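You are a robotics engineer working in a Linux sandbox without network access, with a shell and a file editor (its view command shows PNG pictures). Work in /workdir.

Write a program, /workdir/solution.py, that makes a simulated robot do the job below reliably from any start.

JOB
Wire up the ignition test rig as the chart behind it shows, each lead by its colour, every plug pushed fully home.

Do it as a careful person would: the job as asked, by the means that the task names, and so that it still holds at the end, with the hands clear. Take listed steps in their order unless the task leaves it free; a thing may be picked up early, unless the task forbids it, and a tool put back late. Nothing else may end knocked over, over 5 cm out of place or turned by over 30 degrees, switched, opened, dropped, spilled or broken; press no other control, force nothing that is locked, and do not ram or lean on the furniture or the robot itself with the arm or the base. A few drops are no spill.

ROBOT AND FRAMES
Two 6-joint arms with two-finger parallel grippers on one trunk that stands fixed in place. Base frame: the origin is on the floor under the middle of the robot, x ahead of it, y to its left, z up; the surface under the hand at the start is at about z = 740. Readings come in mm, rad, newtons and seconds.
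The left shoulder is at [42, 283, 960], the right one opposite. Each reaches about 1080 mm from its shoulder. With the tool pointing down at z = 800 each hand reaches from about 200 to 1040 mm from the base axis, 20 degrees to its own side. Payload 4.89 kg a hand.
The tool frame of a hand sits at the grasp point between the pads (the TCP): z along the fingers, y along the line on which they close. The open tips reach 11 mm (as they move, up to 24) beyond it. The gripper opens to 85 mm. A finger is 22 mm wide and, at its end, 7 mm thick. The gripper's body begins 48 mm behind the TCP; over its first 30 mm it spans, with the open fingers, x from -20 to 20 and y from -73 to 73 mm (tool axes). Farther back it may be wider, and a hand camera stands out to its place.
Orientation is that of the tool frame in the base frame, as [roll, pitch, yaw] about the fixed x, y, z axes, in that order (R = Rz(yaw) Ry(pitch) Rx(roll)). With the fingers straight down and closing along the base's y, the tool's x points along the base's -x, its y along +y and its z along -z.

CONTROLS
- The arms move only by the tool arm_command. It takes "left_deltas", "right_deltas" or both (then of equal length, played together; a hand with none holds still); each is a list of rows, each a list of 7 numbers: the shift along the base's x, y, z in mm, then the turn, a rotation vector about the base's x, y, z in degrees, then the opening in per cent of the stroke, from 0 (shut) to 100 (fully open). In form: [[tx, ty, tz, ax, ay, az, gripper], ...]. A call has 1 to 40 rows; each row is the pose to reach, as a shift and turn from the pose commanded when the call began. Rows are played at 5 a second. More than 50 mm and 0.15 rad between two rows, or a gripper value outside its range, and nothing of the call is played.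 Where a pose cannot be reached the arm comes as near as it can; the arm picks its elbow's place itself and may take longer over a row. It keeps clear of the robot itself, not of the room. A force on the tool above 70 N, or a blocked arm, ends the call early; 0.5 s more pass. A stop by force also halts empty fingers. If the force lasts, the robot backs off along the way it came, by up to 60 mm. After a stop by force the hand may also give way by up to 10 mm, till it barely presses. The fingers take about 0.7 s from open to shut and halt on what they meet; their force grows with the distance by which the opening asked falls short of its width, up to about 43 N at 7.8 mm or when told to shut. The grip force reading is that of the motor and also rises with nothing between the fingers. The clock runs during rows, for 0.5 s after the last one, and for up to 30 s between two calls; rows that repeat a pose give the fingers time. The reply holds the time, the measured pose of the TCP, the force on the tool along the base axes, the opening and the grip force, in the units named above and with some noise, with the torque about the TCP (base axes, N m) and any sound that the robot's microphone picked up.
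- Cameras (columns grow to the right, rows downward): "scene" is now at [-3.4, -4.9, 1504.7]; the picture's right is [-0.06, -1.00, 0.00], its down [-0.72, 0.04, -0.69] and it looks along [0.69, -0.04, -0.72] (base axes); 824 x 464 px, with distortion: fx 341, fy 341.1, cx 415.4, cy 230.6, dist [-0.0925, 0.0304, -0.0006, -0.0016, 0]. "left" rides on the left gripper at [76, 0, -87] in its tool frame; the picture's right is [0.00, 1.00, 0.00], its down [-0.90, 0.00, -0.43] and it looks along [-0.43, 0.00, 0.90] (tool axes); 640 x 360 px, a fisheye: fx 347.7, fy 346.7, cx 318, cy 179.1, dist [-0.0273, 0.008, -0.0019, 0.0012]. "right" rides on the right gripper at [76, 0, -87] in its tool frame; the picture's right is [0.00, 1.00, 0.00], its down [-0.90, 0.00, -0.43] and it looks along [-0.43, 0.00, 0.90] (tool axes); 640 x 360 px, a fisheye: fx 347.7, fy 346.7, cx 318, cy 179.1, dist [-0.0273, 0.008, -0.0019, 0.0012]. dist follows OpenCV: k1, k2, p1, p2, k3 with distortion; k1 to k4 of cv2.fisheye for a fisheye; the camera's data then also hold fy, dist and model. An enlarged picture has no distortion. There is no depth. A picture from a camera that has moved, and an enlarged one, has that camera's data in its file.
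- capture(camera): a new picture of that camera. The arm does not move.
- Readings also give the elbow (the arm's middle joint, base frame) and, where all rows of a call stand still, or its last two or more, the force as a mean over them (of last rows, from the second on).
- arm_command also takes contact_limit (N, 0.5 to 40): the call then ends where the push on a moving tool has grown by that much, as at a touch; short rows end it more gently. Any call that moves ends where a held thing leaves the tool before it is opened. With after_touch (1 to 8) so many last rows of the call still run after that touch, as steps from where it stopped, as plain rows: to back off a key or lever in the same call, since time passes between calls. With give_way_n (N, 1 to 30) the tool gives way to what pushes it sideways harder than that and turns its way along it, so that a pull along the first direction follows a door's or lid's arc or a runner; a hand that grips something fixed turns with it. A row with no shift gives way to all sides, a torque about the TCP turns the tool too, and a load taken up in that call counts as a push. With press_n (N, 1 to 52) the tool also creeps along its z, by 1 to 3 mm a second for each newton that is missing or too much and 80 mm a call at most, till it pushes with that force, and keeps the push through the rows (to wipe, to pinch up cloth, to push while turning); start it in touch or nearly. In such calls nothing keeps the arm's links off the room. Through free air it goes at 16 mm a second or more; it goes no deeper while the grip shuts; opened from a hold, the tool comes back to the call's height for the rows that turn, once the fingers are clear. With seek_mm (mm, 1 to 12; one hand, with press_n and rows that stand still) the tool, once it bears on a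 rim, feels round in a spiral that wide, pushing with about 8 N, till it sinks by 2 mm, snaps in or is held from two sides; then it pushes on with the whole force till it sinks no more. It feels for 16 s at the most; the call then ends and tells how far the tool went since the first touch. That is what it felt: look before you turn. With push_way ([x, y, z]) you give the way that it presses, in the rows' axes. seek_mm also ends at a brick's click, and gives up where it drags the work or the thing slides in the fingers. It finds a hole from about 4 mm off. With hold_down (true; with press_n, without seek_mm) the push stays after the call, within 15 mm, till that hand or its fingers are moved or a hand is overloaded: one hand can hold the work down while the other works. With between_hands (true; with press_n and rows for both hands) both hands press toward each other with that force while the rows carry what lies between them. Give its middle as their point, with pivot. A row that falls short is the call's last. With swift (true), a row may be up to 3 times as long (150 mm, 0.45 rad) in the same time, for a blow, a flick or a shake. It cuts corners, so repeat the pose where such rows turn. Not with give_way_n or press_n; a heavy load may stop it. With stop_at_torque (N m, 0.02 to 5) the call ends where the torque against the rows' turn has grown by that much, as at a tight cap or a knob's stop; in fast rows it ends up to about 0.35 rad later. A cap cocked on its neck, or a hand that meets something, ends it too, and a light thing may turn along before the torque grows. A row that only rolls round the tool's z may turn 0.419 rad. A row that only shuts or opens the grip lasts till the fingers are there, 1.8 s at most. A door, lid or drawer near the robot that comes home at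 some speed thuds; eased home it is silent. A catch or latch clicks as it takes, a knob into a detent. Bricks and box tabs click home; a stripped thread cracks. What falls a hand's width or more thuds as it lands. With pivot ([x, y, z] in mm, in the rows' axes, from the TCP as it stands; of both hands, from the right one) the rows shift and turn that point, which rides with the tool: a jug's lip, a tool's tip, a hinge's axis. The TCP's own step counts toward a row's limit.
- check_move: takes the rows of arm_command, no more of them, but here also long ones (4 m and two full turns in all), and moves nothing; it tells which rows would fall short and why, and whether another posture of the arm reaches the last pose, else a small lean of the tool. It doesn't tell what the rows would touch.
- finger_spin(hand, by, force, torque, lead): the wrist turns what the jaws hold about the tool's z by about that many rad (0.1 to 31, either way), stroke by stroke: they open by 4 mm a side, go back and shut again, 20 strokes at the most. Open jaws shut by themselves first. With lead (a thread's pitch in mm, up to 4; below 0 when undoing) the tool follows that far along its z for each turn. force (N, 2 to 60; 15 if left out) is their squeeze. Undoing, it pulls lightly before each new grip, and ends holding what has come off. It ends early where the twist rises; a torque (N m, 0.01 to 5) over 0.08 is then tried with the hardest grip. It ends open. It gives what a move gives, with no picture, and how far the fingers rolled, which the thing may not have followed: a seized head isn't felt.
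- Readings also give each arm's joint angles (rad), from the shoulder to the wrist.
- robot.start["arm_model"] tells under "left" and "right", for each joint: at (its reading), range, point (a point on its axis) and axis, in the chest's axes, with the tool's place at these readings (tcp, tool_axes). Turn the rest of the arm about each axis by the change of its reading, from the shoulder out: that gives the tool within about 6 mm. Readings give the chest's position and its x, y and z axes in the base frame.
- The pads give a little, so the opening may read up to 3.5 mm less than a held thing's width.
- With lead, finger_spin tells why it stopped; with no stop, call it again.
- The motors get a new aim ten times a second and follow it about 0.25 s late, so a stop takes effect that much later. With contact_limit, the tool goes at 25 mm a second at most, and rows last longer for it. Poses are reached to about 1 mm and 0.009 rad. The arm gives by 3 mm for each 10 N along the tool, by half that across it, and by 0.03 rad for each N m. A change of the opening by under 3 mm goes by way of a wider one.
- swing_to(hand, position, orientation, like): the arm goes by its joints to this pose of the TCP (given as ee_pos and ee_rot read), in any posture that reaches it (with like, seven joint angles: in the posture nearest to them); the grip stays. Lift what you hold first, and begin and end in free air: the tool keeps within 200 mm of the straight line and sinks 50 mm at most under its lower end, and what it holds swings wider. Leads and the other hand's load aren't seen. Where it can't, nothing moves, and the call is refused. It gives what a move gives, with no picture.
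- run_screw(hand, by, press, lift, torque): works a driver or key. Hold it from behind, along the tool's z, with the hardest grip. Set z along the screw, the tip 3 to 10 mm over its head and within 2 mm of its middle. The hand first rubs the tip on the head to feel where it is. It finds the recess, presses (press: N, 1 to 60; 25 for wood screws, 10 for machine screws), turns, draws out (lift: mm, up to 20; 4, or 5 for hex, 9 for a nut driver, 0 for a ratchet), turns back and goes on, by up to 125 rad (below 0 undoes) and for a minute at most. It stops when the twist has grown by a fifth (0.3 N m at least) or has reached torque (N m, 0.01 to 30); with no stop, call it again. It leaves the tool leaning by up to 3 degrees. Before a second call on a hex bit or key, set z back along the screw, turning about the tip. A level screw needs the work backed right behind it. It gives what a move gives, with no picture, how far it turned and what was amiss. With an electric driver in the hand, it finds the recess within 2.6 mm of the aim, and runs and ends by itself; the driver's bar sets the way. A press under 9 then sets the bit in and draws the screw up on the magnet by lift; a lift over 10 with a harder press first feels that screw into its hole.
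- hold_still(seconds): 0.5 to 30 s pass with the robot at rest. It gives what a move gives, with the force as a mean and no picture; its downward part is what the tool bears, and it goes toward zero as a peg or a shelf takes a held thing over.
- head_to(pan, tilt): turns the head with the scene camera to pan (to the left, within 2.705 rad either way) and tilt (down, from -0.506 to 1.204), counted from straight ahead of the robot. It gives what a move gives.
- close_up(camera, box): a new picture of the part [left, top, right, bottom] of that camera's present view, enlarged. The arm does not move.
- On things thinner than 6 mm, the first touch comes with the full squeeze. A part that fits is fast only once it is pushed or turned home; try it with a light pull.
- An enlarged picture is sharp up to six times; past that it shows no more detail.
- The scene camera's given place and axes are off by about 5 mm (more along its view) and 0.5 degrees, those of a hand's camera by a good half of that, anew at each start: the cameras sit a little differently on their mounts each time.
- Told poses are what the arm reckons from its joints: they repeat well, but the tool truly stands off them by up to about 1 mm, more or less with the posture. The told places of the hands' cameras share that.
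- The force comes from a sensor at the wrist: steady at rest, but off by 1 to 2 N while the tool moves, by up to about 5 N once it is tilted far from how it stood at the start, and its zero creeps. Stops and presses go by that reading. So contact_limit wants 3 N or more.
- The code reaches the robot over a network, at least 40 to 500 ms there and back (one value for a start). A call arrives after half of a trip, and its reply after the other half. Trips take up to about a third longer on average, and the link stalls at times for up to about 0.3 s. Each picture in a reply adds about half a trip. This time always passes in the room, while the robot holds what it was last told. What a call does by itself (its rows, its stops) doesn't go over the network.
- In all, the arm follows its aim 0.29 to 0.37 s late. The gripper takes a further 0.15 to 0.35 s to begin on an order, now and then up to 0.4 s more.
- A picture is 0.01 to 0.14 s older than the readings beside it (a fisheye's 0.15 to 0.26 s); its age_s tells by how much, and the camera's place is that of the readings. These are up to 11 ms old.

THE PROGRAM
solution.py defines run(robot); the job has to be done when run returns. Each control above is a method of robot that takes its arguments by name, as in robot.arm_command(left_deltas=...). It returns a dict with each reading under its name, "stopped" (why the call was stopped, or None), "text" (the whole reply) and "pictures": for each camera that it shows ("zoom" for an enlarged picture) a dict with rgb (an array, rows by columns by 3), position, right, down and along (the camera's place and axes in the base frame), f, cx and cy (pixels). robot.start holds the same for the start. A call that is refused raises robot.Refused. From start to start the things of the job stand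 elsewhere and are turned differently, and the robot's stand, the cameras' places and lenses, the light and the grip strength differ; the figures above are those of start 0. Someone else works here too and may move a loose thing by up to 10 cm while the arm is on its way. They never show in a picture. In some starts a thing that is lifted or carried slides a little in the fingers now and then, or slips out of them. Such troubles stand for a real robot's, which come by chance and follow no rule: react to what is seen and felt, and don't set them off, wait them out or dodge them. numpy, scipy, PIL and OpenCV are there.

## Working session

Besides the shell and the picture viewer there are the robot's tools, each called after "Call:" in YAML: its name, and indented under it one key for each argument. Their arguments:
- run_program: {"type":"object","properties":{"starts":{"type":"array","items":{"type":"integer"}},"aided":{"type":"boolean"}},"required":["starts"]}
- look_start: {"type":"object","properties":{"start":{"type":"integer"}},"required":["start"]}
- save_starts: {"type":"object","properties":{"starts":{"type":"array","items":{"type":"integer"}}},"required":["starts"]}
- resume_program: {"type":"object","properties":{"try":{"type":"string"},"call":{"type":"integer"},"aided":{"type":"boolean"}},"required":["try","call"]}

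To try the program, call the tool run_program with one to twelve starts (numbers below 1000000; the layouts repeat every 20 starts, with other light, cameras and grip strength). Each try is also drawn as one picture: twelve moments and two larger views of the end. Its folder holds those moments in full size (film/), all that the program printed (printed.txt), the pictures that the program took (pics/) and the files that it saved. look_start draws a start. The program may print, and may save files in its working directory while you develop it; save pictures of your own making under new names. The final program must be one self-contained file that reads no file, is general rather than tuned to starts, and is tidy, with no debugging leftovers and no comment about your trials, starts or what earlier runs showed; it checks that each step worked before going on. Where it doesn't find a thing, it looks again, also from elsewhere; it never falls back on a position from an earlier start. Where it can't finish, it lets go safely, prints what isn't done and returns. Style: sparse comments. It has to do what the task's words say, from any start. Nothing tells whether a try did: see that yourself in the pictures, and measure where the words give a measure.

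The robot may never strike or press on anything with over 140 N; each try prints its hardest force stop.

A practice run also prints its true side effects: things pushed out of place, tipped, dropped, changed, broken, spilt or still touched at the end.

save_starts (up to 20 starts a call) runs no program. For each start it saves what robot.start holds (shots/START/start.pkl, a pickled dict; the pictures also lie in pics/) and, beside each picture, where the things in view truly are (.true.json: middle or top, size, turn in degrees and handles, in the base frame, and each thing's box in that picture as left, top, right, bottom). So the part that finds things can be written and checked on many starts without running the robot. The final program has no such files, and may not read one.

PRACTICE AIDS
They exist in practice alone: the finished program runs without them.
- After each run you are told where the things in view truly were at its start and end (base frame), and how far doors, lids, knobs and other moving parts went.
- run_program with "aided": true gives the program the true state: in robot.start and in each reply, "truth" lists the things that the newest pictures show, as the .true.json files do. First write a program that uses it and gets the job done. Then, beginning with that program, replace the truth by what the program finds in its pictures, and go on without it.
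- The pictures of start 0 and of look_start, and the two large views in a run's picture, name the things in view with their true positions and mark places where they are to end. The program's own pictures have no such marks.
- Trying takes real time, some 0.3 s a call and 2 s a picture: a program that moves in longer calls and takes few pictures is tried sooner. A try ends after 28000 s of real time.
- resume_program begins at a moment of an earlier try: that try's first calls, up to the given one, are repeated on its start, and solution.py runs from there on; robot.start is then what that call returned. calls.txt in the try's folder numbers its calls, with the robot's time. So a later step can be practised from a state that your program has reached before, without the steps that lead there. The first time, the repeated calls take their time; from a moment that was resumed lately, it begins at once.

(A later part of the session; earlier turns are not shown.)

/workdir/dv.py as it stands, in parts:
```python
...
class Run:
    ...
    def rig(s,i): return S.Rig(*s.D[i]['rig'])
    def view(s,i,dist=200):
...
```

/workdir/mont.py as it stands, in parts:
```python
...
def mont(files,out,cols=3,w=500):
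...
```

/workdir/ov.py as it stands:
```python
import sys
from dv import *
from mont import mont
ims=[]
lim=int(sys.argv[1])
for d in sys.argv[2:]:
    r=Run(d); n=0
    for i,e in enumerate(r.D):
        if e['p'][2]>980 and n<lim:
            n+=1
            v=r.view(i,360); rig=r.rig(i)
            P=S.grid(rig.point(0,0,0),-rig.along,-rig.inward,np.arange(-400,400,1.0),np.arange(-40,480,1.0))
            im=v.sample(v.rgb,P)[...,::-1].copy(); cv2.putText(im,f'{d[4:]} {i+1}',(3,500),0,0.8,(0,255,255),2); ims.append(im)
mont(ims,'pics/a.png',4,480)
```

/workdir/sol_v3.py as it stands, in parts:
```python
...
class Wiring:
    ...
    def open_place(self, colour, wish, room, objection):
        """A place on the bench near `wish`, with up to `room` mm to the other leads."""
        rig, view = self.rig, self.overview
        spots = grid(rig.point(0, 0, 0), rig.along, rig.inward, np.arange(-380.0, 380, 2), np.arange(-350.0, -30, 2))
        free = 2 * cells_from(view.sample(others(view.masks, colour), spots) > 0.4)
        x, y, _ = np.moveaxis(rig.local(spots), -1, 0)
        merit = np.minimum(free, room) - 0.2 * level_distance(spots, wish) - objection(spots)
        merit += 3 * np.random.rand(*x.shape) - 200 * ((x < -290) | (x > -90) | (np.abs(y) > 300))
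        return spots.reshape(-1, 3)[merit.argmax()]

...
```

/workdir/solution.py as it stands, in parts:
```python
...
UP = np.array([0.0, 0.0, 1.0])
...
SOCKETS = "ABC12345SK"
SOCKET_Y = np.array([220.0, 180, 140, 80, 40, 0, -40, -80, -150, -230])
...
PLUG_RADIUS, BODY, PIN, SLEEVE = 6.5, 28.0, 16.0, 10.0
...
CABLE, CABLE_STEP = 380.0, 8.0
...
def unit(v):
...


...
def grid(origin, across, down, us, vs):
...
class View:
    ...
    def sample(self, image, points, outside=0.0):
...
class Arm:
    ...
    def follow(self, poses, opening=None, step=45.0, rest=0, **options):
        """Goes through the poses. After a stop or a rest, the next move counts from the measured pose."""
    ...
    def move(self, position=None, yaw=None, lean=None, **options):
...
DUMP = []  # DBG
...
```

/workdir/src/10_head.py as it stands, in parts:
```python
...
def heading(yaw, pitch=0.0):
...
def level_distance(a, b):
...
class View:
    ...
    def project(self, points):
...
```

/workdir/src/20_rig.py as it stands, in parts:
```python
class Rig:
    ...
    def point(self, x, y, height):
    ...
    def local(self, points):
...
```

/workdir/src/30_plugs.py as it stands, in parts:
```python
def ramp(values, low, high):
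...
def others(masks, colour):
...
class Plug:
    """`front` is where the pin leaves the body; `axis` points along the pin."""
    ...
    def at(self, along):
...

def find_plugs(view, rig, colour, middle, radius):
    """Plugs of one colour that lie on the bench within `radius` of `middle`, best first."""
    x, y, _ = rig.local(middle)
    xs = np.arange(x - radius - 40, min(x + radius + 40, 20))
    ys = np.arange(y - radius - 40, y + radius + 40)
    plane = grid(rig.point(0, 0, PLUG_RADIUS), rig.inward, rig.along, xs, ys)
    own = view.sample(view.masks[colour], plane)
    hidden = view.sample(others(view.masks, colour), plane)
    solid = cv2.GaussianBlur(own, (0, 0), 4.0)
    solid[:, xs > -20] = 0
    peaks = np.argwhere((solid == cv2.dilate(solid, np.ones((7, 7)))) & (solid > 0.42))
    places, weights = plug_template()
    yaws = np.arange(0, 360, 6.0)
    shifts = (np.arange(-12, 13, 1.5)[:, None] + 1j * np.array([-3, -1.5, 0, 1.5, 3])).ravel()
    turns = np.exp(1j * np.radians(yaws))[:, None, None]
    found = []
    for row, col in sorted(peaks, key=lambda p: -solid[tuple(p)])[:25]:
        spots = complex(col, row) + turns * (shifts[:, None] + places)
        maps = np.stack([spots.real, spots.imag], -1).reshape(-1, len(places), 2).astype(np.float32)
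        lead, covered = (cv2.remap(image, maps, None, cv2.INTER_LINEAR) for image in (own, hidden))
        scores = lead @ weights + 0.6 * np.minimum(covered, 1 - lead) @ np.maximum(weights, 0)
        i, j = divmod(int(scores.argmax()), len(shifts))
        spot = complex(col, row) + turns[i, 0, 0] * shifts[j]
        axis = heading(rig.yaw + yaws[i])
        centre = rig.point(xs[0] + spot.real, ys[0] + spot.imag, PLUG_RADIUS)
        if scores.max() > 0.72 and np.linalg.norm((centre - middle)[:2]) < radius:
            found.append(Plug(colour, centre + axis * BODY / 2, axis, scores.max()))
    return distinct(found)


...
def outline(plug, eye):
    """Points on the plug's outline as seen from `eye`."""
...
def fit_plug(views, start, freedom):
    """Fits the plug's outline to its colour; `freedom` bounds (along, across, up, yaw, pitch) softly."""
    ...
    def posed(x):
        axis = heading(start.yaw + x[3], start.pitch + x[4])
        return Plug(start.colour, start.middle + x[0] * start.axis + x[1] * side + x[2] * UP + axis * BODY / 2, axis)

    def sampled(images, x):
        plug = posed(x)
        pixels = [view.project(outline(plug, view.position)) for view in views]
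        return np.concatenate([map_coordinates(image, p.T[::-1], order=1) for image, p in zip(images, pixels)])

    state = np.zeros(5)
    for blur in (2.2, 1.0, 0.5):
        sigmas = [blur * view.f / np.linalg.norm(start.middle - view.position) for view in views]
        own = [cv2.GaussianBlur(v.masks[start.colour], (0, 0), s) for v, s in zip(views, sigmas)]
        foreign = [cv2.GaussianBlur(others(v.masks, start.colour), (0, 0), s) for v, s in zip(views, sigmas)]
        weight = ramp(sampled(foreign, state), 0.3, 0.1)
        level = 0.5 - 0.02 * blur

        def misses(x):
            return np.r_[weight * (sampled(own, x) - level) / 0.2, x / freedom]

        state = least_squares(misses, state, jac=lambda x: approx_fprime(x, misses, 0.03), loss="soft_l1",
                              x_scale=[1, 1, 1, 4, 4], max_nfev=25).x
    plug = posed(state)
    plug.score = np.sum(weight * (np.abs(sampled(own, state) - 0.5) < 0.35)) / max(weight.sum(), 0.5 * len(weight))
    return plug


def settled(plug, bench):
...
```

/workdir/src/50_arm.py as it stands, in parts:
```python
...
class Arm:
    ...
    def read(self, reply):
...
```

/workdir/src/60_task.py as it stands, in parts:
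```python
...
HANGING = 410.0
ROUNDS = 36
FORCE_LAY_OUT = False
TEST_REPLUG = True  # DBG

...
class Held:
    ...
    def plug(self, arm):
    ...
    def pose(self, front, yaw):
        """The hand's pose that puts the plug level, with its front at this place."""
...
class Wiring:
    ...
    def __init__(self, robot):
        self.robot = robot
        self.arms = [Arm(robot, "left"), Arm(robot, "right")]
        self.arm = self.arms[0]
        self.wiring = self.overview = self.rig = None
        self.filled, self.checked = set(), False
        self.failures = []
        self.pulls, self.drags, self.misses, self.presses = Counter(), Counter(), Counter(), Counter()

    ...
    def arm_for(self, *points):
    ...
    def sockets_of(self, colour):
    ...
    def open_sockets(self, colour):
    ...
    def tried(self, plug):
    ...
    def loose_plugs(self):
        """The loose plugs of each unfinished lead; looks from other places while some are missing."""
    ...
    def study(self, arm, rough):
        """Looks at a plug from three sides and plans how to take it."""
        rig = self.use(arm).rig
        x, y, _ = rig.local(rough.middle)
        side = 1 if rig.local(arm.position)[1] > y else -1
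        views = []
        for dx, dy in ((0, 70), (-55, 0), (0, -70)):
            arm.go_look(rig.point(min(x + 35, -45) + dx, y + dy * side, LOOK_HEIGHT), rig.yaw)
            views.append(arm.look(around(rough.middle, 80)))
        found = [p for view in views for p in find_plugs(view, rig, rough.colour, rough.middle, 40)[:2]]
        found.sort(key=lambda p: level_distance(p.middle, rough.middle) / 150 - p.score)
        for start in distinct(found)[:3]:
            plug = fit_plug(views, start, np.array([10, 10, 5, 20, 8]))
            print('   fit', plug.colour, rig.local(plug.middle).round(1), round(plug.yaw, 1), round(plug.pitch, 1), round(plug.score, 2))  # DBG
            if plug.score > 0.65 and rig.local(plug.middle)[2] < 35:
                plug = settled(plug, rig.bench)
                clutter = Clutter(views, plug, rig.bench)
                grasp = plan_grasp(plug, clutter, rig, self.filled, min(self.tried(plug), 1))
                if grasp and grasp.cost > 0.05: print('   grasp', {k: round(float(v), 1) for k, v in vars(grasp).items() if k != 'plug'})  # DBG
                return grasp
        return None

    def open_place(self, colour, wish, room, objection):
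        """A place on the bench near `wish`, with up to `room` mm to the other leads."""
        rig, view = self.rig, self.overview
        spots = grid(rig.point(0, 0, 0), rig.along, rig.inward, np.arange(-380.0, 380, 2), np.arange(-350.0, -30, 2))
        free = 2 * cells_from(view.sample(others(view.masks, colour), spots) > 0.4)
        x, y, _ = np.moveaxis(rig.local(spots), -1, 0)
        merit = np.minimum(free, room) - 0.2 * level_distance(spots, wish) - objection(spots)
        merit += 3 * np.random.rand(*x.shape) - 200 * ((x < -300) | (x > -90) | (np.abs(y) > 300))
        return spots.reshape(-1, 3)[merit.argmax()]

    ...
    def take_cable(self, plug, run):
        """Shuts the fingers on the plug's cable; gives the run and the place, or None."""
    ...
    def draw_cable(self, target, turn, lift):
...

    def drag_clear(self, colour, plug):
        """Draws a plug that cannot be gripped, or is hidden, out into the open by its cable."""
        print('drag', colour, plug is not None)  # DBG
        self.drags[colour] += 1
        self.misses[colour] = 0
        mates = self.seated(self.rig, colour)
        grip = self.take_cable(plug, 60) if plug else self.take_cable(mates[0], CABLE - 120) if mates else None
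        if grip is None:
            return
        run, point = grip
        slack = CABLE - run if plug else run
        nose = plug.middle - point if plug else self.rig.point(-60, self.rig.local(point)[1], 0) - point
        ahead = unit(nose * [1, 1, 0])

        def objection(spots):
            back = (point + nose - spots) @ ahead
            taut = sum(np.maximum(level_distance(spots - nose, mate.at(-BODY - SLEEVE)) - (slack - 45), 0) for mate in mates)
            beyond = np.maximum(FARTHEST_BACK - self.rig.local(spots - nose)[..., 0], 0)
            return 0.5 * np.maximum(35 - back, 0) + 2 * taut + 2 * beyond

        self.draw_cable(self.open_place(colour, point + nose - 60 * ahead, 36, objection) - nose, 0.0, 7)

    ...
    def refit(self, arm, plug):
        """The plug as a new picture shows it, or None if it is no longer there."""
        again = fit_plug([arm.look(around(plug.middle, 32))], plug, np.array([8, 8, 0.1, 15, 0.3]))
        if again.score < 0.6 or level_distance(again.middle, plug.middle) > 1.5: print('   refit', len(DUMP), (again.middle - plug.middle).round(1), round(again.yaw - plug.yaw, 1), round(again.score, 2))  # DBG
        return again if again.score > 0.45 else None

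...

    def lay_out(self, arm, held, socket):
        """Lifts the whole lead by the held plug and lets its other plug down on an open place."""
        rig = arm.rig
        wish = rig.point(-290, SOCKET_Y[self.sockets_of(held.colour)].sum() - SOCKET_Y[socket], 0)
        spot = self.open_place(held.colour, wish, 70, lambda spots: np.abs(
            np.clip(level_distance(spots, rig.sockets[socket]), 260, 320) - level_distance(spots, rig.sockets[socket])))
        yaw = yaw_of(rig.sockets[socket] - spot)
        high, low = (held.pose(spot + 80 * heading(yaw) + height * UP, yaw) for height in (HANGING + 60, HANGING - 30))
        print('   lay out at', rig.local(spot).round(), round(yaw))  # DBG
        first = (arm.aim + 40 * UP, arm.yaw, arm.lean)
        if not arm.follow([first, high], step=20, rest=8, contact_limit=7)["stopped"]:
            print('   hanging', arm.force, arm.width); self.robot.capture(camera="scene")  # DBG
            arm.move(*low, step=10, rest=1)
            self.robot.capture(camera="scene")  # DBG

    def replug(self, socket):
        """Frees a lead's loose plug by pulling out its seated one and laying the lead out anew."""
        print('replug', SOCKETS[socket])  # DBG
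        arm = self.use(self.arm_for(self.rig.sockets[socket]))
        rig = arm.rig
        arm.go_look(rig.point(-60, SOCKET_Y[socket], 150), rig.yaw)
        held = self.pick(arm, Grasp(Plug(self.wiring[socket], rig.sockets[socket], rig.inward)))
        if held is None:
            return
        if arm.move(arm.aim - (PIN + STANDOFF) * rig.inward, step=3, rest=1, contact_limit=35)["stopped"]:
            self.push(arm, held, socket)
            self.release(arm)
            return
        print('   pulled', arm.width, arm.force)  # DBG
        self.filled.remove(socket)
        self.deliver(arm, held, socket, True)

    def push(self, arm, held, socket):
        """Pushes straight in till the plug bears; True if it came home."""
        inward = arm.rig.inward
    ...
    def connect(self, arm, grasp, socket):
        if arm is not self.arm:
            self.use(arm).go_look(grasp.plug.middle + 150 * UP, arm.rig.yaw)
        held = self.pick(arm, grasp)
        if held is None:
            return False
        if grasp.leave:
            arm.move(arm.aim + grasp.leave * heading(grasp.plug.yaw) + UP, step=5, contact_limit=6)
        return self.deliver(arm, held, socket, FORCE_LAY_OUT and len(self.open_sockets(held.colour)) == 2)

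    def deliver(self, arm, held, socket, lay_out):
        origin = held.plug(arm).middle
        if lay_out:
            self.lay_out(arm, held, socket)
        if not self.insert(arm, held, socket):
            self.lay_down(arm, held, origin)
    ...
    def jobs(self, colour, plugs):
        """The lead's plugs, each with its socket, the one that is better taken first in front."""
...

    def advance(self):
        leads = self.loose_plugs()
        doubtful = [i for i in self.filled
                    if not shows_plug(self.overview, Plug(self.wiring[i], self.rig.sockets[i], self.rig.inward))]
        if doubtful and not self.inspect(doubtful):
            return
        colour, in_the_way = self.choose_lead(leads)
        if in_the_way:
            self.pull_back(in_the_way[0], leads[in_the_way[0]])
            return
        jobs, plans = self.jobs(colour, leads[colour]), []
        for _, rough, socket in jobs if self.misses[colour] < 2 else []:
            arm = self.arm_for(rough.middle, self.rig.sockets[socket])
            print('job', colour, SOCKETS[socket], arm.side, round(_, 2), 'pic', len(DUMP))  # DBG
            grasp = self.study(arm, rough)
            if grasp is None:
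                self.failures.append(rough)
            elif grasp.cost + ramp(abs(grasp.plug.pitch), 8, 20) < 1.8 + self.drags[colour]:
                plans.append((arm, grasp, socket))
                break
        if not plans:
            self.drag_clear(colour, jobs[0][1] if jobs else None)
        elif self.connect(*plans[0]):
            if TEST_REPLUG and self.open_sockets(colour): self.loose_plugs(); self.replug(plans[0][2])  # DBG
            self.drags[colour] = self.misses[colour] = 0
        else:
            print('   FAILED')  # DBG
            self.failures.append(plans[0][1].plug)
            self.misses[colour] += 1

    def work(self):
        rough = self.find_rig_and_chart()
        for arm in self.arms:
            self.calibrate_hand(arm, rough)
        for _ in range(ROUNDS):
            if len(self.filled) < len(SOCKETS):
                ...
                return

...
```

```bash
cd /workdir && grep -vE "stop: stopped in row 1[01]|^calib|^chart|  fit|hold" runs/009_start43/log.txt | cut -c1-170; python3 ov.py 40 009_start43; sed -i "s/,4,480)/,6,325)/" ov.py; python3 ov.py 40 009_start43
```

```text
survey 1 [('r', -67, 156, 12), ('r', -87, 96, 18), ('g', -74, -42, -12), ('g', -63, 11, -6), ('b', -99, 213, -36), ('b', -69, 259, -30), ('y', -144, -190, 6), ('y', -148,
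pull red
   cable 2 192.0 [-255.9   96.9   25.1] 74 3.1 [ 0.46 -0.2   0.14]
   drawn to [-425.2  131.4   26.4] -9 3.1
survey 3 [('r', -240, 154, 0), ('r', -258, 79, 6), ('g', -140, -19, -18), ('g', -186, 48, -6), ('b', -101, 216, -36), ('b', -70, 262, -30), ('y', -145, -189, 6), ('y', -1
job white 5 left 0.0 pic 3
   push [-1.3 -1.2 -0.2] [-0.8  0.2 -1.2] True 12.9
survey 10 [('r', -240, 154, 0), ('r', -258, 79, 6), ('g', -140, -19, -18), ('g', -186, 48, -6), ('b', -101, 216, -36), ('b', -70, 262, -30), ('y', -146, -188, 6), ('y', -
replug 5
   pulled 12.9 [ 0.8 -0.1 -0.5]
   lay out at [-292. -104.    0.] 5
   hanging [ 0.42  0.02 -1.37] 12.9
   push [ 1.2 -1.   0.1] [-1.1  0.3 -1.2] True 12.9
survey 14 [('r', -240, 154, 0), ('r', -258, 78, 6), ('g', -148, -15, -18), ('g', -187, 49, -6), ('b', -101, 215, -36), ('b', -70, 261, -30), ('y', -146, -189, 6), ('y', -
job white S right 0.0 pic 14
   refit 18 [-1.4  1.  -0. ] -0.1 0.88
   push [1.2 0.7 0. ] [-2.   0.1  0.3] True 12.5
survey 21 [('r', -238, 152, 0), ('r', -256, 77, 6), ('g', -185, 47, -6), ('g', -147, -17, -12), ('b', -99, 214, -36), ('b', -70, 260, -30), ('y', -145, -190, 6), ('y', -1
job blue 1 left 0.0 pic 21
   push [-0.  -0.8 -0.2] [-0.9  0.1 -0.8] True 12.9
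survey 28 [('r', -239, 155, 0), ('r', -257, 79, 6), ('g', -187, 49, -6), ('g', -149, -15, -12), ('b', -65, 256, 36), ('y', -145, -188, 6), ('y', -150, -242, -6)]
replug 1
   pulled 12.9 [ 0.7  0.1 -0.4]
   lay out at [-282.  230.    0.] -28
   hanging [ 0.44 -0.22 -1.08] 12.5
   push [ 0.1 -0.8 -1.2] [-0.4  0.1 -0.8] True 12.5
   off aim [-1.6 -1.2 -2.1] [ 0.6  0.1 -0.2]
survey 32 [('r', -241, 154, 0), ('r', -257, 79, 6), ('g', -149, -15, -12), ('g', -186, 48, -6), ('b', -271, 216, 108), ('y', -146, -188, 6), ('y', -150, -241, -6)]
job blue B left 0.0 pic 32
drag blue True
   cable 36 72.0 [-250.6  124.7   25.7] -82 2.3 [0.26 0.22 0.  ]
   drawn to [-253.1   27.5   26.2] 0 2.3
survey 37 [('r', -237, 118, 24), ('r', -245, 13, 6), ('g', -188, 29, 30), ('g', -149, -26, 12), ('b', -272, 126, 102), ('y', -146, -189, 6), ('y', -149, -241, -6)]
job blue B left 1.3 pic 37
drag blue True
   cable 41 64.0 [-256.7   40.7   25.1] -83 2.3 [ 0.11 -0.24  0.68]
   drawn to [-246.5  -14.7   26.2] 0 2.3
survey 42 [('r', -233, 69, 24), ('r', -230, -29, 12), ('g', -177, -8, 36), ('g', -137, -45, 24), ('b', -271, 75, 102), ('y', -146, -188, 6), ('y', -148, -241, -6)]
job blue B left 0.77 pic 42
drag blue True
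   cable 46 56.0 [-252.9   -0.7   25.1] -76 2.0 [0.33 0.01 0.36]
   drawn to [-240.   -61.4   26.3] 0 2.0
survey 47 [('r', -232, 22, 30), ('r', -205, -61, 30), ('g', -129, -51, 42), ('g', -161, -28, 48), ('b', -276, 23, 108), ('y', -146, -188, 6), ('y', -150, -241, -6)]
pull red
   cable 48 192.0 [-381.8  -99.6   25. ] -81 3.1 [0.51 0.13 0.47]
   drawn to [-425.7   83.6   26.6] -26 3.1
survey 49 [('r', -267, 31, -30), ('r', -263, -3, -12), ('g', -202, -30, -6), ('g', -154, -58, -6), ('b', -312, 76, 114), ('y', -145, -188, 6), ('y', -149, -241, -6)]
pull green
   cable 50 192.0 [-355.4  -47.6   25. ] -60 2.7 [0.34 0.03 0.07]
   stop: stopped in row 20 (left   the force on the tool changed by as much as  [-420.7   91.8   28.7] [0.3 0.1 0.6]
   drawn to [-420.7   91.8   28.7] -1 2.7
survey 51 [('r', -327, 80, -30), ('g', -250, -18, -36), ('b', -329, 95, 126), ('y', -145, -189, 6), ('y', -148, -241, -6)]
job blue B left 1.3 pic 51
   grasp {'cost': 0.9, 'start': 40.0, 'shift': -2.0, 'turn': 0.0, 'opening': 22.0, 'lean': 6.0, 'leave': 40.0, 'yaw': 125.1}
   push [ 1.7 -0.8  0.3] [-1.6 -0.4 -0.5] True 12.1
survey 64 [('g', -250, -21, -42), ('g', -284, 13, 138), ('y', -145, -192, 6), ('y', -150, -245, -6)]
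job yellow K right 0.6 pic 64
   push [0.5 0.7 0.5] [-0.7  0.3 -1. ] True 12.9
survey 72 [('r', -346, 84, -48), ('g', -249, -22, -42), ('g', -282, 13, 126), ('y', -120, -166, 30)]
replug K
   pulled 12.9 [1.2 0.  0.2]
   lay out at [-286.  -92.    0.] -26
   hanging [ 0.76 -0.3  -0.6 ] 12.9
   push [ 1.1  0.7 -0.1] [-0.5  2.6 -0.7] True 12.9
survey 77 [('r', -340, 79, -48), ('g', -250, -21, -42), ('g', -281, 13, 126), ('y', -273, -101, 114)]
job yellow 3 left 0.0 pic 77
   refit 81 [-0.2 -1.6  0. ] 0.4 1.0
   push [-0.6 -0.8 -0.4] [-0.5 -0.1 -0.6] True 12.9
survey 89 [('g', -250, -21, -42), ('g', -284, 10, 138)]
job green 4 left 1.06 pic 89
   grasp {'cost': 0.5, 'start': 12.0, 'shift': 0.0, 'turn': 0.0, 'opening': 24.0, 'lean': 6.0, 'leave': 12.0, 'yaw': -36.1}
   width 15.6 [0.61 0.96 3.41]
   FAILED
survey 100 [('g', -251, -24, -42), ('g', -286, 15, 126)]
job green 4 left 2.12 pic 100
   grasp {'cost': 0.7, 'start': 24.0, 'shift': 0.0, 'turn': 0.0, 'opening': 24.0, 'lean': 6.0, 'leave': 24.0, 'yaw': -34.3}
   width 15.6 [1.   0.82 2.2 ]
   FAILED
survey 111 [('g', -252, -25, -36), ('g', -286, 12, 126)]
drag green True
   cable 112 32.0 [-247.2  -25.3   24.9] -34 12.9 [0.83 0.33 0.77]
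   drawn to [-194.5  -74.7   26.7] 0 12.9
survey 115 [('r', -255, 31, -24), ('g', -269, 4, -30), ('g', -213, -64, -24)]
job red 2 left 1.3 pic 115
drag red True
   cable 119 64.0 [-329.7   75.2   25.8] -36 2.7 [ 0.51  0.16 -0.12]
   drawn to [-371.4  107.8   25.9] 0 2.7
survey 120 [('r', -272, 22, -12), ('r', -301, 64, -30), ('g', -272, 6, -30), ('g', -214, -63, -24)]
job green 4 left 0.77 pic 120
   push [-0.7 -1.  -0.1] [-1.9  0.  -0.8] True 12.9
survey 127 [('r', -291, 66, 36), ('r', -266, 31, 66), ('g', -247, 30, 48)]
replug 4
   pulled 12.9 [ 1.   0.4 -0.2]
   lay out at [-260.  146.    0.] -35
   hanging [ 0.76  0.12 -0.84] 12.9
   push [-1.3 -1.  -0. ] [-0.8 -0.5 -1.4] True 12.9
survey 131 [('r', -233, 96, 84), ('r', -293, 75, 78), ('g', -248, 127, 78)]
job green C left 0.66 pic 131
   grasp {'cost': 0.5, 'start': 8.0, 'shift': 0.0, 'turn': 0.0, 'opening': 24.0, 'lean': 6.0, 'leave': 8.0, 'yaw': 76.8}
   refit 135 [ 1.1 -1.4  0. ] 0.6 1.0
   push [ 0.6 -0.7  0. ] [-1.2 -0.4 -1.4] True 12.1
survey 139 [('r', -237, 90, 84), ('r', -289, 77, 72)]
job red 2 left 0.22 pic 139
   push [-0.3 -0.8 -0. ] [-0.2 -3.  -1. ] True 12.9
survey 146 [('r', -223, 97, 120)]
replug 2
   pulled 12.9 [ 1.   0.1 -0.2]
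   lay out at [-272.  208.    0.] -31
   hanging [ 0.73  0.17 -1.18] 12.9
   push [ 0.  -1.  -0.7] [-1.  -0.1 -1.1] True 12.5
survey 150 [('r', -273, 191, 150)]
job red A left 0.0 pic 150
   push [ 1.9 -0.9  0.6] [-0.9 -2.  -0.8] True 12.1
seat A True -0.3; seat B True -0.2; seat C True -0.1; seat 1 True 0.1; seat 2 True -0.1; seat 3 True -0.2; seat 4 True -0.1; seat 5 True -0.3; seat S True -0.4; seat K Tr
```

View /workdir/pics/a.png

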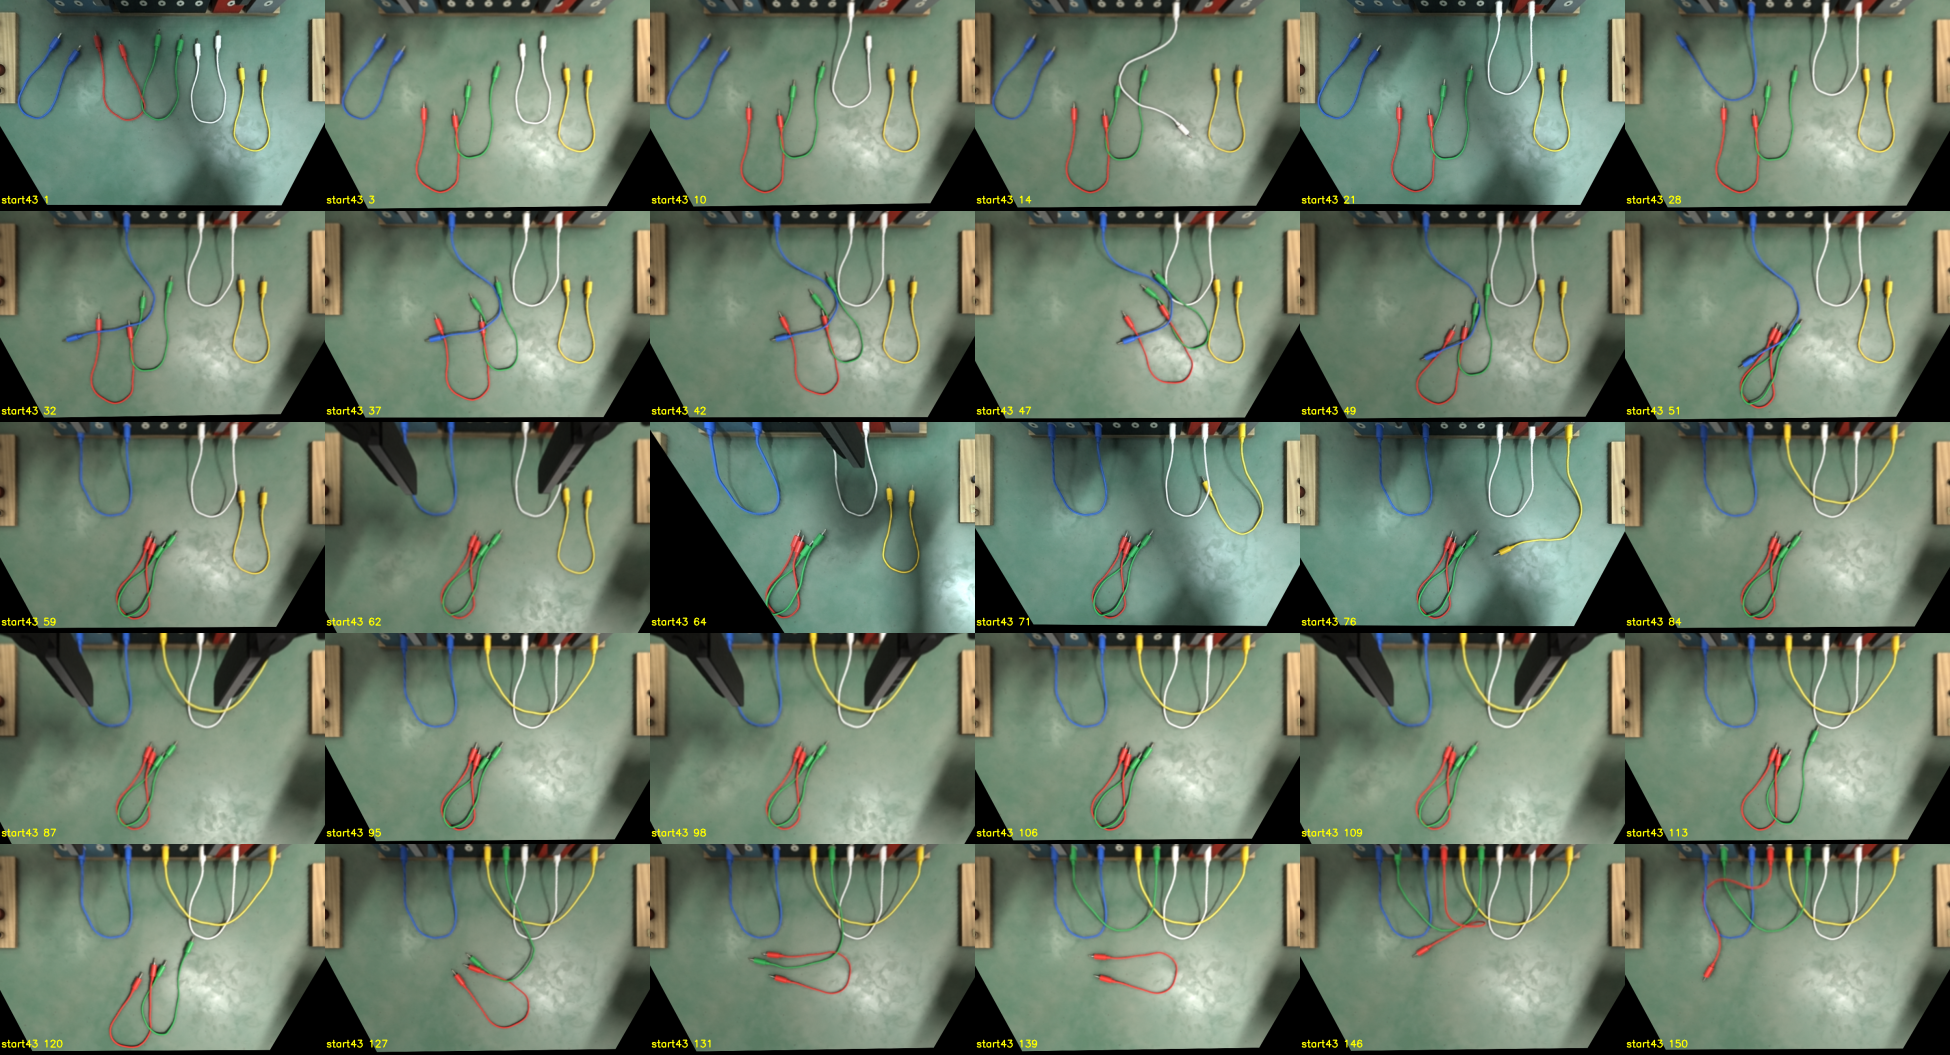

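```bash
cd /workdir && grep -A4 "job blue B" runs/009_start43/log.txt | grep -E "job|fit" | cut -c1-120; for s in 41 48; do grep -E "replug|lay out|survey|drag|FAILED|fit|pull " runs/009_start$s/log.txt | awk '/lay out/{print; f=1; next} f&&/fit/{print; f=0} /drag|FAILED|pull /{print}' | cut -c1-100; done; python3 - <<'EOF'
from dv import *
from mont import mont
r=Run('009_start43')
mont([r.view(i).rgb[...,::-1].copy() for i in (32,33,34)],'pics/a.png',3,640)
EOF
```

```text
job blue B left 0.0 pic 32
   fit blue [-269.6  217.5    7.8] 108.0 -2.6 0.61
job blue B left 1.3 pic 37
   fit blue [-270.9  126.8    7.1] 107.2 -2.3 0.58
job blue B left 0.77 pic 42
   fit blue [-270.5   75.5    8.8] 108.3 1.7 0.59
job blue B left 1.3 pic 51
   fit blue [-328.2   96.5    6.9] 125.1 -4.9 0.91
pull red
   lay out at [-286.  212.    0.] -25
   fit blue [-271.4  205.7    8.1] 115.9 -6.2 0.95
   lay out at [-292.  -88.    0.] -12
   fit white [-277.1  -87.9    6.6] 121.2 0.6 0.79
   lay out at [-272.  -26.    0.] 32
pull red
   fit green [-336.7   88.7    7.5] -129.7 5.4 0.97
   lay out at [-248. -202.    0.] 39
   fit yellow [-235.8 -191.7    5.6] -102.8 -0.7 0.96
   lay out at [-268.  214.    0.] -33
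   fit red [-259.   201.3    6.4] 110.7 -0.4 0.96
pull red
   lay out at [-282.  -10.    0.] 28
   fit green [-266.1   -4.3    7.1] -112.1 -7.4 0.83
   lay out at [-286.  -82.    0.] -14
   fit white [-268.   -82.9    7.2] 118.4 -0.4 0.72
   lay out at [-256.  -38.    0.] -37
   fit yellow [-240.9  -51.4    6.2] 104.5 1.5 0.8
   lay out at [-282.  212.    0.] -25
   fit blue [-267.6  203.7    6.9] 115.6 -2.0 0.94
   lay out at [-270.  210.    0.] -32
   fit red [-259.7  197.2    6.7] 106.0 0.4 0.99
```

View /workdir/pics/a.png

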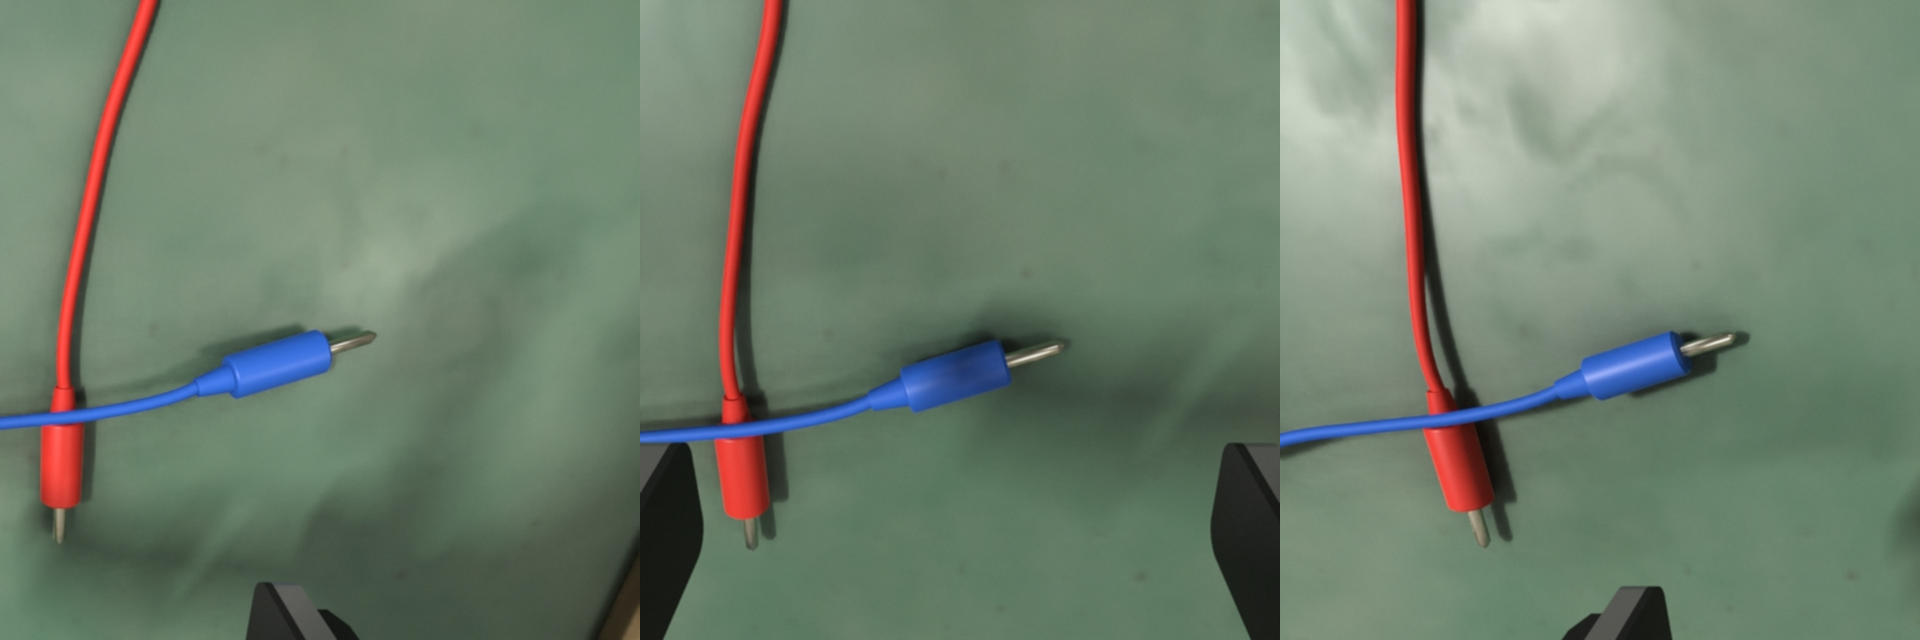

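```bash
cd /workdir && cat > t10.py <<'EOF'
from dv import *
import re,sys
from scipy.ndimage import map_coordinates
def scores(views,plug):
    out=[]
    for blur in (0.5,0.8,1.1):
        vals=[];ws=[]
        for v in views:
            s=blur*v.f/np.linalg.norm(plug.middle-v.position)
            p=v.project(S.outline(plug,v.position)).T[::-1]
            vals.append(map_coordinates(cv2.GaussianBlur(v.masks[plug.colour],(0,0),s),p,order=1))
            ws.append(S.ramp(map_coordinates(cv2.GaussianBlur(S.others(v.masks,plug.colour),(0,0),s),p,order=1),0.3,0.1))
        x,w=np.concatenate(vals),np.concatenate(ws)
        out.append(np.sum(w*(np.abs(x-0.5)<0.35))/max(w.sum(),0.5*len(w)))
    return np.round(out,2),np.round(np.median(x),2)
T=[];F=[]
for d in sys.argv[1:]:
    r=Run(d); L=open(f'runs/{d}/log.txt').read().split('\n'); pic=None
    for l in L:
        if l.startswith('job'): pic=int(l.split()[-1])
        m=re.match(r'\s+fit (\w+) \[(.*)\] (\S+) (\S+) (\S+)',l)
        if m and pic is not None:
            views=[r.view(pic+k,190) for k in range(3)]; rig=r.rig(pic); pic0=pic; pic=None
            mid=rig.point(*map(float,m.group(2).split())); ax=S.heading(float(m.group(3)),float(m.group(4)))
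            p=S.Plug(m.group(1),mid+14*ax,ax)
            sc,med=scores(views,p); T.append(sc)
            if sc[0]<0.75: print(d,pic0,p.colour,sc,med)
            if len(T)%4==0:
                for q in (S.Plug(p.colour,mid-14*ax,-ax),S.Plug(p.colour,mid-10*ax,ax)):
                    f=S.fit_plug(views,q,np.array([10,10,5,20,8]))
                    if S.level_distance(f.front,p.front)>3: F.append(scores(views,f)[0])
print('true',np.percentile(T,[0,5,25,50],axis=0)); print('false',len(F),np.percentile(F,[50,75,95,100],axis=0))
EOF
time python3 t10.py 009_start43 009_start48 008_start42 008_start47 008_start51
```

```text
009_start43 3 white [0.7  0.75 0.79] 0.53
009_start43 14 white [0.74 0.82 0.95] 0.5
009_start43 32 blue [0.6  0.66 0.72] 0.48
009_start43 37 blue [0.58 0.77 0.86] 0.5
009_start43 42 blue [0.59 0.77 0.93] 0.48
009_start43 77 yellow [0.72 0.96 0.96] 0.51
009_start43 115 red [0.6  0.78 0.84] 0.58
009_start43 120 green [0.72 0.94 1.  ] 0.46
009_start43 131 green [0.67 0.79 0.82] 0.46
009_start43 139 red [0.67 0.93 0.98] 0.49
009_start48 21 white [0.66 0.75 0.84] 0.49
009_start48 32 white [0.7  0.76 0.82] 0.44
008_start51 66 red [0.74 0.91 0.98] 0.48
true [[0.57999998 0.66000003 0.72000003]
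 [0.60000002 0.75749999 0.81999999]
 [0.75       0.91750002 0.95749998]
 [0.86000001 0.97000003 1.        ]]
false 15 [[0.56999999 0.63       0.69999999]
 [0.685      0.72500002 0.745     ]
 [0.72000003 0.75       0.75599999]
 [0.72000003 0.75       0.76999998]]
real	0m14.987s
user	0m14.492s
sys	0m0.270s
```

```bash
cd /workdir && cat > t11.py <<'EOF'
from dv import *
import sys
for d in sys.argv[1:]:
    r=Run(d)
    for side in ('left','right'):
        E=[(i,e) for i,e in enumerate(r.D) if e['side']==side]
        off=np.array([(np.array(e['cam']['position'])-e['p'])@e['R'] for i,e in E]); off-=np.median(off,0)
        n=np.linalg.norm(off,axis=1)
        print(d,side,np.percentile(n,[50,90,100]).round(2),'age',np.mean([e['cam'].get('age_s',0) for i,e in E]).round(2))
r=Run('009_start43'); rig=r.rig(32)
for pic in (32,37,42):
  views=[r.view(pic+k,190) for k in range(3)]
  y={32:217.5,37:126.8,42:75.5}[pic]
  ax=S.heading(108); p=S.Plug('blue',rig.point(-270,y,6.5)+14*ax,ax)
  for v in views:
    f=S.fit_plug([v],p,np.array([8,8,.1,15,.3])); print(pic,rig.local(f.middle).round(1),round(f.yaw,1),round(f.score,2),rig.local(v.position).round())
EOF
python3 t11.py 009_start43 008_start42 008_start47 008_start44; sed -n 60,75p runs/009_start43/calls.txt | cut -c1-150; head -3 runs/009_start43/log.txt
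```

```text
009_start43 left [0.31 0.61 1.26] age 0.2
009_start43 right [0.3  0.52 0.7 ] age 0.21
008_start42 left [0.32 0.54 0.89] age 0.19
008_start42 right [0.28 0.39 0.61] age 0.18
008_start47 left [0.31 0.51 0.68] age 0.22
008_start47 right [0.29 0.5  0.59] age 0.2
008_start44 left [0.3  0.54 0.86] age 0.2
008_start44 right [0.27 0.53 0.6 ] age 0.23
32 [-270.2  217.2    6.5] 108.6 1.0 [-315.  146.  193.]
32 [-268.9  217.5    6.5] 109.7 1.0 [-369.  217.  193.]
32 [-268.8  215.3    6.5] 107.1 0.94 [-316.  288.  193.]
37 [-271.4  126.6    6.5] 106.9 1.0 [-316.   57.  194.]
37 [-270.4  126.7    6.5] 108.8 0.9 [-371.  127.  193.]
37 [-269.9  124.     6.5] 104.7 0.84 [-316.  197.  193.]
42 [-270.6   76.1    6.5] 106.0 1.0 [-315.    7.  192.]
42 [-269.5   76.1    6.5] 107.3 0.89 [-370.   75.  194.]
42 [-269.4   74.8    6.5] 104.8 0.9 [-314.  147.  193.]
60 94.7 s arm_command
61 95.6 s arm_command
62 97.5 s arm_command
63 98.8 s arm_command
64 100.8 s arm_command
65 100.9 s close_up
66 103.1 s arm_command
67 104.8 s arm_command
68 104.9 s close_up
69 107.5 s arm_command
70 109.2 s arm_command
71 109.3 s close_up
72 112.5 s arm_command
73 133.4 s arm_command
74 133.6 s capture
75 136.3 s arm_command
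chart 0.67 0.72 ['red', 'blue', 'green', 'blue', 'red', 'yellow', 'green', 'white', 'white', 'yellow']
calib 6 40 [0.09, 1.31, -6.28, 0.26, 0.3, -0.29, 860.41, 106.05, 784.12, 0.49, -0.0] 0.33
calib 6 37 [-0.8, -1.5, -2.06, -0.04, 0.01, 0.19, 860.43, 102.87, 785.55, -0.14, 0.06] 0.23
```

```bash
cd /workdir && python3 - <<'EOF'
p='src/30_plugs.py'
s=open(p).read()
s=s.replace("""    state = np.zeros(5)
    for blur in (2.2, 1.0, 0.5):""","""    state, scores = np.zeros(5), []
    for blur in (2.2, 1.1, 0.5):""")
s=s.replace("""                              x_scale=[1, 1, 1, 4, 4], max_nfev=25).x
    plug = posed(state)
    plug.score = np.sum(weight * (np.abs(sampled(own, state) - 0.5) < 0.35)) / max(weight.sum(), 0.5 * len(weight))
    return plug
""","""                              x_scale=[1, 1, 1, 4, 4], max_nfev=25).x
        scores.append(weight @ (np.abs(sampled(own, state) - 0.5) < 0.35) / max(weight.sum(), 0.5 * len(weight)))
    plug = posed(state)
    plug.score = scores[1]
    return plug
""")
open(p,'w').write(s)

p='src/60_task.py'
s=open(p).read()
s=s.replace("if plug.score > 0.65 and rig","if plug.score > (0.68 if self.tried(plug) else 0.78) and rig")
s=s.replace("return again if again.score > 0.45 else None","return again if again.score > 0.6 else None")
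s=s.replace("if again.score < 0.6 or","if again.score < 0.75 or")
s=s.replace("(x < -300)","(x < -290)")
i=s.index("    def lay_out("); j=s.index("    def replug(")
s=s[:i]+'''    def lay_out(self, arm, held, socket):
        """Lifts the whole lead by the held plug and lets its other plug down in an open lane."""
        rig, clutter = arm.rig, others(self.overview.masks, held.colour)
        mate_y = SOCKET_Y[self.sockets_of(held.colour)].sum() - SOCKET_Y[socket]

        def landing(yaw):
            return rig.point(0, SOCKET_Y[socket], 0) - CABLE * heading(yaw)

        def cost(yaw):
            across, y = np.arange(-70.0, 71), rig.local(landing(yaw))[1]
            lane = grid(landing(yaw), heading(yaw + 90), heading(yaw), across, np.arange(-50.0, 170))
            taken = np.mean(self.overview.sample(clutter, lane) * ramp(np.abs(across), 70, 20))
            return 200 * taken + abs(y - mate_y) / 200 + 10 * (abs(y) > 300) + 0.3 * np.random.rand()

        yaw = min(rig.yaw + np.arange(-45, 46, 5), key=cost)
        high, low = (held.pose(landing(yaw) + 80 * heading(yaw) + (HANGING + extra) * UP, yaw) for extra in (60, -30))
        print('   lay out at', rig.local(landing(yaw)).round(), round(yaw))  # DBG
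        if not arm.follow([(arm.aim + 40 * UP, arm.yaw, arm.lean), high], step=20, rest=8, contact_limit=7)["stopped"]:
            arm.move(*low, step=10, rest=1)

'''+s[j:]
s=s.replace('''        self.filled.remove(socket)
        self.deliver(arm, held, socket, True)
''','''        self.filled.remove(socket)
        origin = held.plug(arm).middle
        self.lay_out(arm, held, socket)
        self.deliver(arm, held, socket, origin)
''')
s=s.replace('''        return self.deliver(arm, held, socket, FORCE_LAY_OUT and len(self.open_sockets(held.colour)) == 2)

    def deliver(self, arm, held, socket, lay_out):
        origin = held.plug(arm).middle
        if lay_out:
            self.lay_out(arm, held, socket)
        if not self.insert''','''        return self.deliver(arm, held, socket, grasp.plug.middle)

    def deliver(self, arm, held, socket, origin):
        if not self.insert''')
s=s.replace("FORCE_LAY_OUT = False\n","")
s=s.replace("TEST_REPLUG = True","TEST_REPLUG = False")
s=s.replace('''        self.drags[colour] += 1
        self.misses[colour] = 0
        mates = self.seated(self.rig, colour)
        grip = self.take_cable(plug, 60) if plug else self.take_cable(mates[0], CABLE - 120) if mates else None
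        if grip is None:
            return
        run, point = grip
        slack = CABLE - run if plug else run
        nose = plug.middle - point if plug else self.rig.point(-60, self.rig.local(point)[1], 0) - point
        ahead = unit(nose * [1, 1, 0])
''','''        grip = self.take_cable(plug, 60)
        if grip is None:
            return
        run, point = grip
        nose = plug.middle - point
        ahead = unit(nose * [1, 1, 0])
''')
s=s.replace('''    def drag_clear(self, colour, plug):
        """Draws a plug that cannot be gripped, or is hidden, out into the open by its cable."""
        print('drag', colour, plug is not None)  # DBG
''','''    def drag_clear(self, plug):
        """Draws a plug that cannot be gripped out into the open by its cable."""
        print('drag', plug.colour)  # DBG
''')
s=s.replace('''            taut = sum(np.maximum(level_distance(spots - nose, mate.at(-BODY - SLEEVE)) - (slack - 45), 0) for mate in mates)
''','''            taut = sum(np.maximum(level_distance(spots - nose, mate.at(-BODY - SLEEVE)) + run + 45 - CABLE, 0)
                       for mate in self.seated(self.rig, plug.colour))
''')
s=s.replace("self.draw_cable(self.open_place(colour, point + nose - 60 * ahead, 36, objection) - nose, 0.0, 7)",
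"self.draw_cable(self.open_place(plug.colour, plug.middle - 60 * ahead, 36, objection) - nose, 0.0, 7)")
s=s.replace("back = (point + nose - spots) @ ahead","back = (plug.middle - spots) @ ahead")
s=s.replace('''        if not plans:
            self.drag_clear(colour, jobs[0][1] if jobs else None)
''','''        if not plans:
            self.free(colour, [job[1] for job in jobs])
''')
s=s.replace('''    def advance(self):
''','''    def free(self, colour, plugs):
        """Brings a lead's awkward or hidden plug into the open."""
        self.remedies[colour] += 1
        self.misses[colour] = 0
        seated = [i for i in self.sockets_of(colour) if i in self.filled]
        facing_rig = bool(plugs) and plugs[0].axis @ self.rig.inward > 0.4
        if seated and not (facing_rig and self.remedies[colour] % 2):
            self.replug(seated[0])
        elif plugs:
            self.drag_clear(plugs[0])

    def advance(self):
''')
s=s.replace("self.drags","self.remedies")
open(p,'w').write(s)
EOF
cat src/*.py > solution.py && python3 -c "import solution" && grep -n "remedies" src/60_task.py | cut -c1-170
```

```text
44:        self.pulls, self.remedies, self.misses, self.presses = Counter(), Counter(), Counter(), Counter()
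188:                cost += 1.0 * (abs(y) > 320 and x > -270) + 0.3 * self.remedies[plug.colour] * np.random.rand()
475:            effort[colour] += 0.3 * (self.remedies[colour] + self.misses[colour]) - 3 * begun
492:        self.remedies[colour] += 1
496:        if seated and not (facing_rig and self.remedies[colour] % 2):
518:            elif grasp.cost + ramp(abs(grasp.plug.pitch), 8, 20) < 1.8 + self.remedies[colour]:
525:            self.remedies[colour] = self.misses[colour] = 0
```

```bash
cd /workdir && python3 - <<'EOF'
p='src/30_plugs.py'
s=open(p).read()
s=s.replace("def find_plugs(view, rig, colour, middle, radius):","def find_plugs(view, rig, colour, middle, radius, least=0.72):")
s=s.replace("if scores.max() > 0.72 and","if scores.max() > least and")
open(p,'w').write(s)
p='src/60_task.py'
s=open(p).read()
s=s.replace('''        elif plugs:
            self.drag_clear(plugs[0])
''','''            return
        plugs = plugs or find_plugs(self.overview, self.rig, colour, self.rig.point(-150, 0, 0), 400, least=0.35)
        if plugs:
            self.drag_clear(plugs[0] if self.remedies[colour] % 2 else plugs[-1])
''')
i=s.index("        jobs, plans = self.jobs("); j=s.index("    def work(")
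s=s[:i]+'''        jobs = self.jobs(colour, leads[colour])
        for _, rough, socket in jobs if self.misses[colour] < 2 else []:
            arm = self.arm_for(rough.middle, self.rig.sockets[socket])
            print('job', colour, SOCKETS[socket], arm.side, round(_, 2), 'pic', len(DUMP))  # DBG
            plug, grasp = self.study(arm, rough)
            if plug and (not grasp or grasp.cost + ramp(abs(plug.pitch), 8, 20) > 1.8 + self.remedies[colour]):
                continue
            if plug and self.connect(arm, grasp, socket):
                self.remedies[colour] = self.misses[colour] = 0
                if TEST_REPLUG and self.open_sockets(colour): self.loose_plugs(); self.replug(socket)  # DBG
            else:
                print('   FAILED')  # DBG
                self.failures.append(rough)
                self.misses[colour] += 1
            return
        self.free(colour, [job[1] for job in jobs])

'''+s[j:]
s=s.replace('''                return grasp
        return None

    def open_place''','''                return plug, grasp
        return None, None

    def open_place''')
s=s.replace('"""Looks at a plug from three sides and plans how to take it."""','"""Looks at a plug from three sides; gives its pose and a way to take it, each None if there is none."""')
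open(p,'w').write(s)
EOF
cat src/*.py > solution.py && python3 -c "import solution"
cat > chk.sh <<'EOF'
for d in runs/$1_start*; do echo "== $d pulls $(grep -c '^pull' $d/log.txt) surveys $(grep -c '^survey' $d/log.txt) $(tail -1 $d/printed.txt | cut -c1-60)"; grep -E "drag|replug|lay out|FAILED|lay down|seek|refit|width|off aim|stop:|Stopped|INJ" $d/log.txt | grep -v "stop: stopped in row 1[01]" | sed 's/the force on the tool changed by as much as/F/; s/stopped in //; s/time_s.*//' | cut -c1-100; done
EOF
```

```text
(no output)
```

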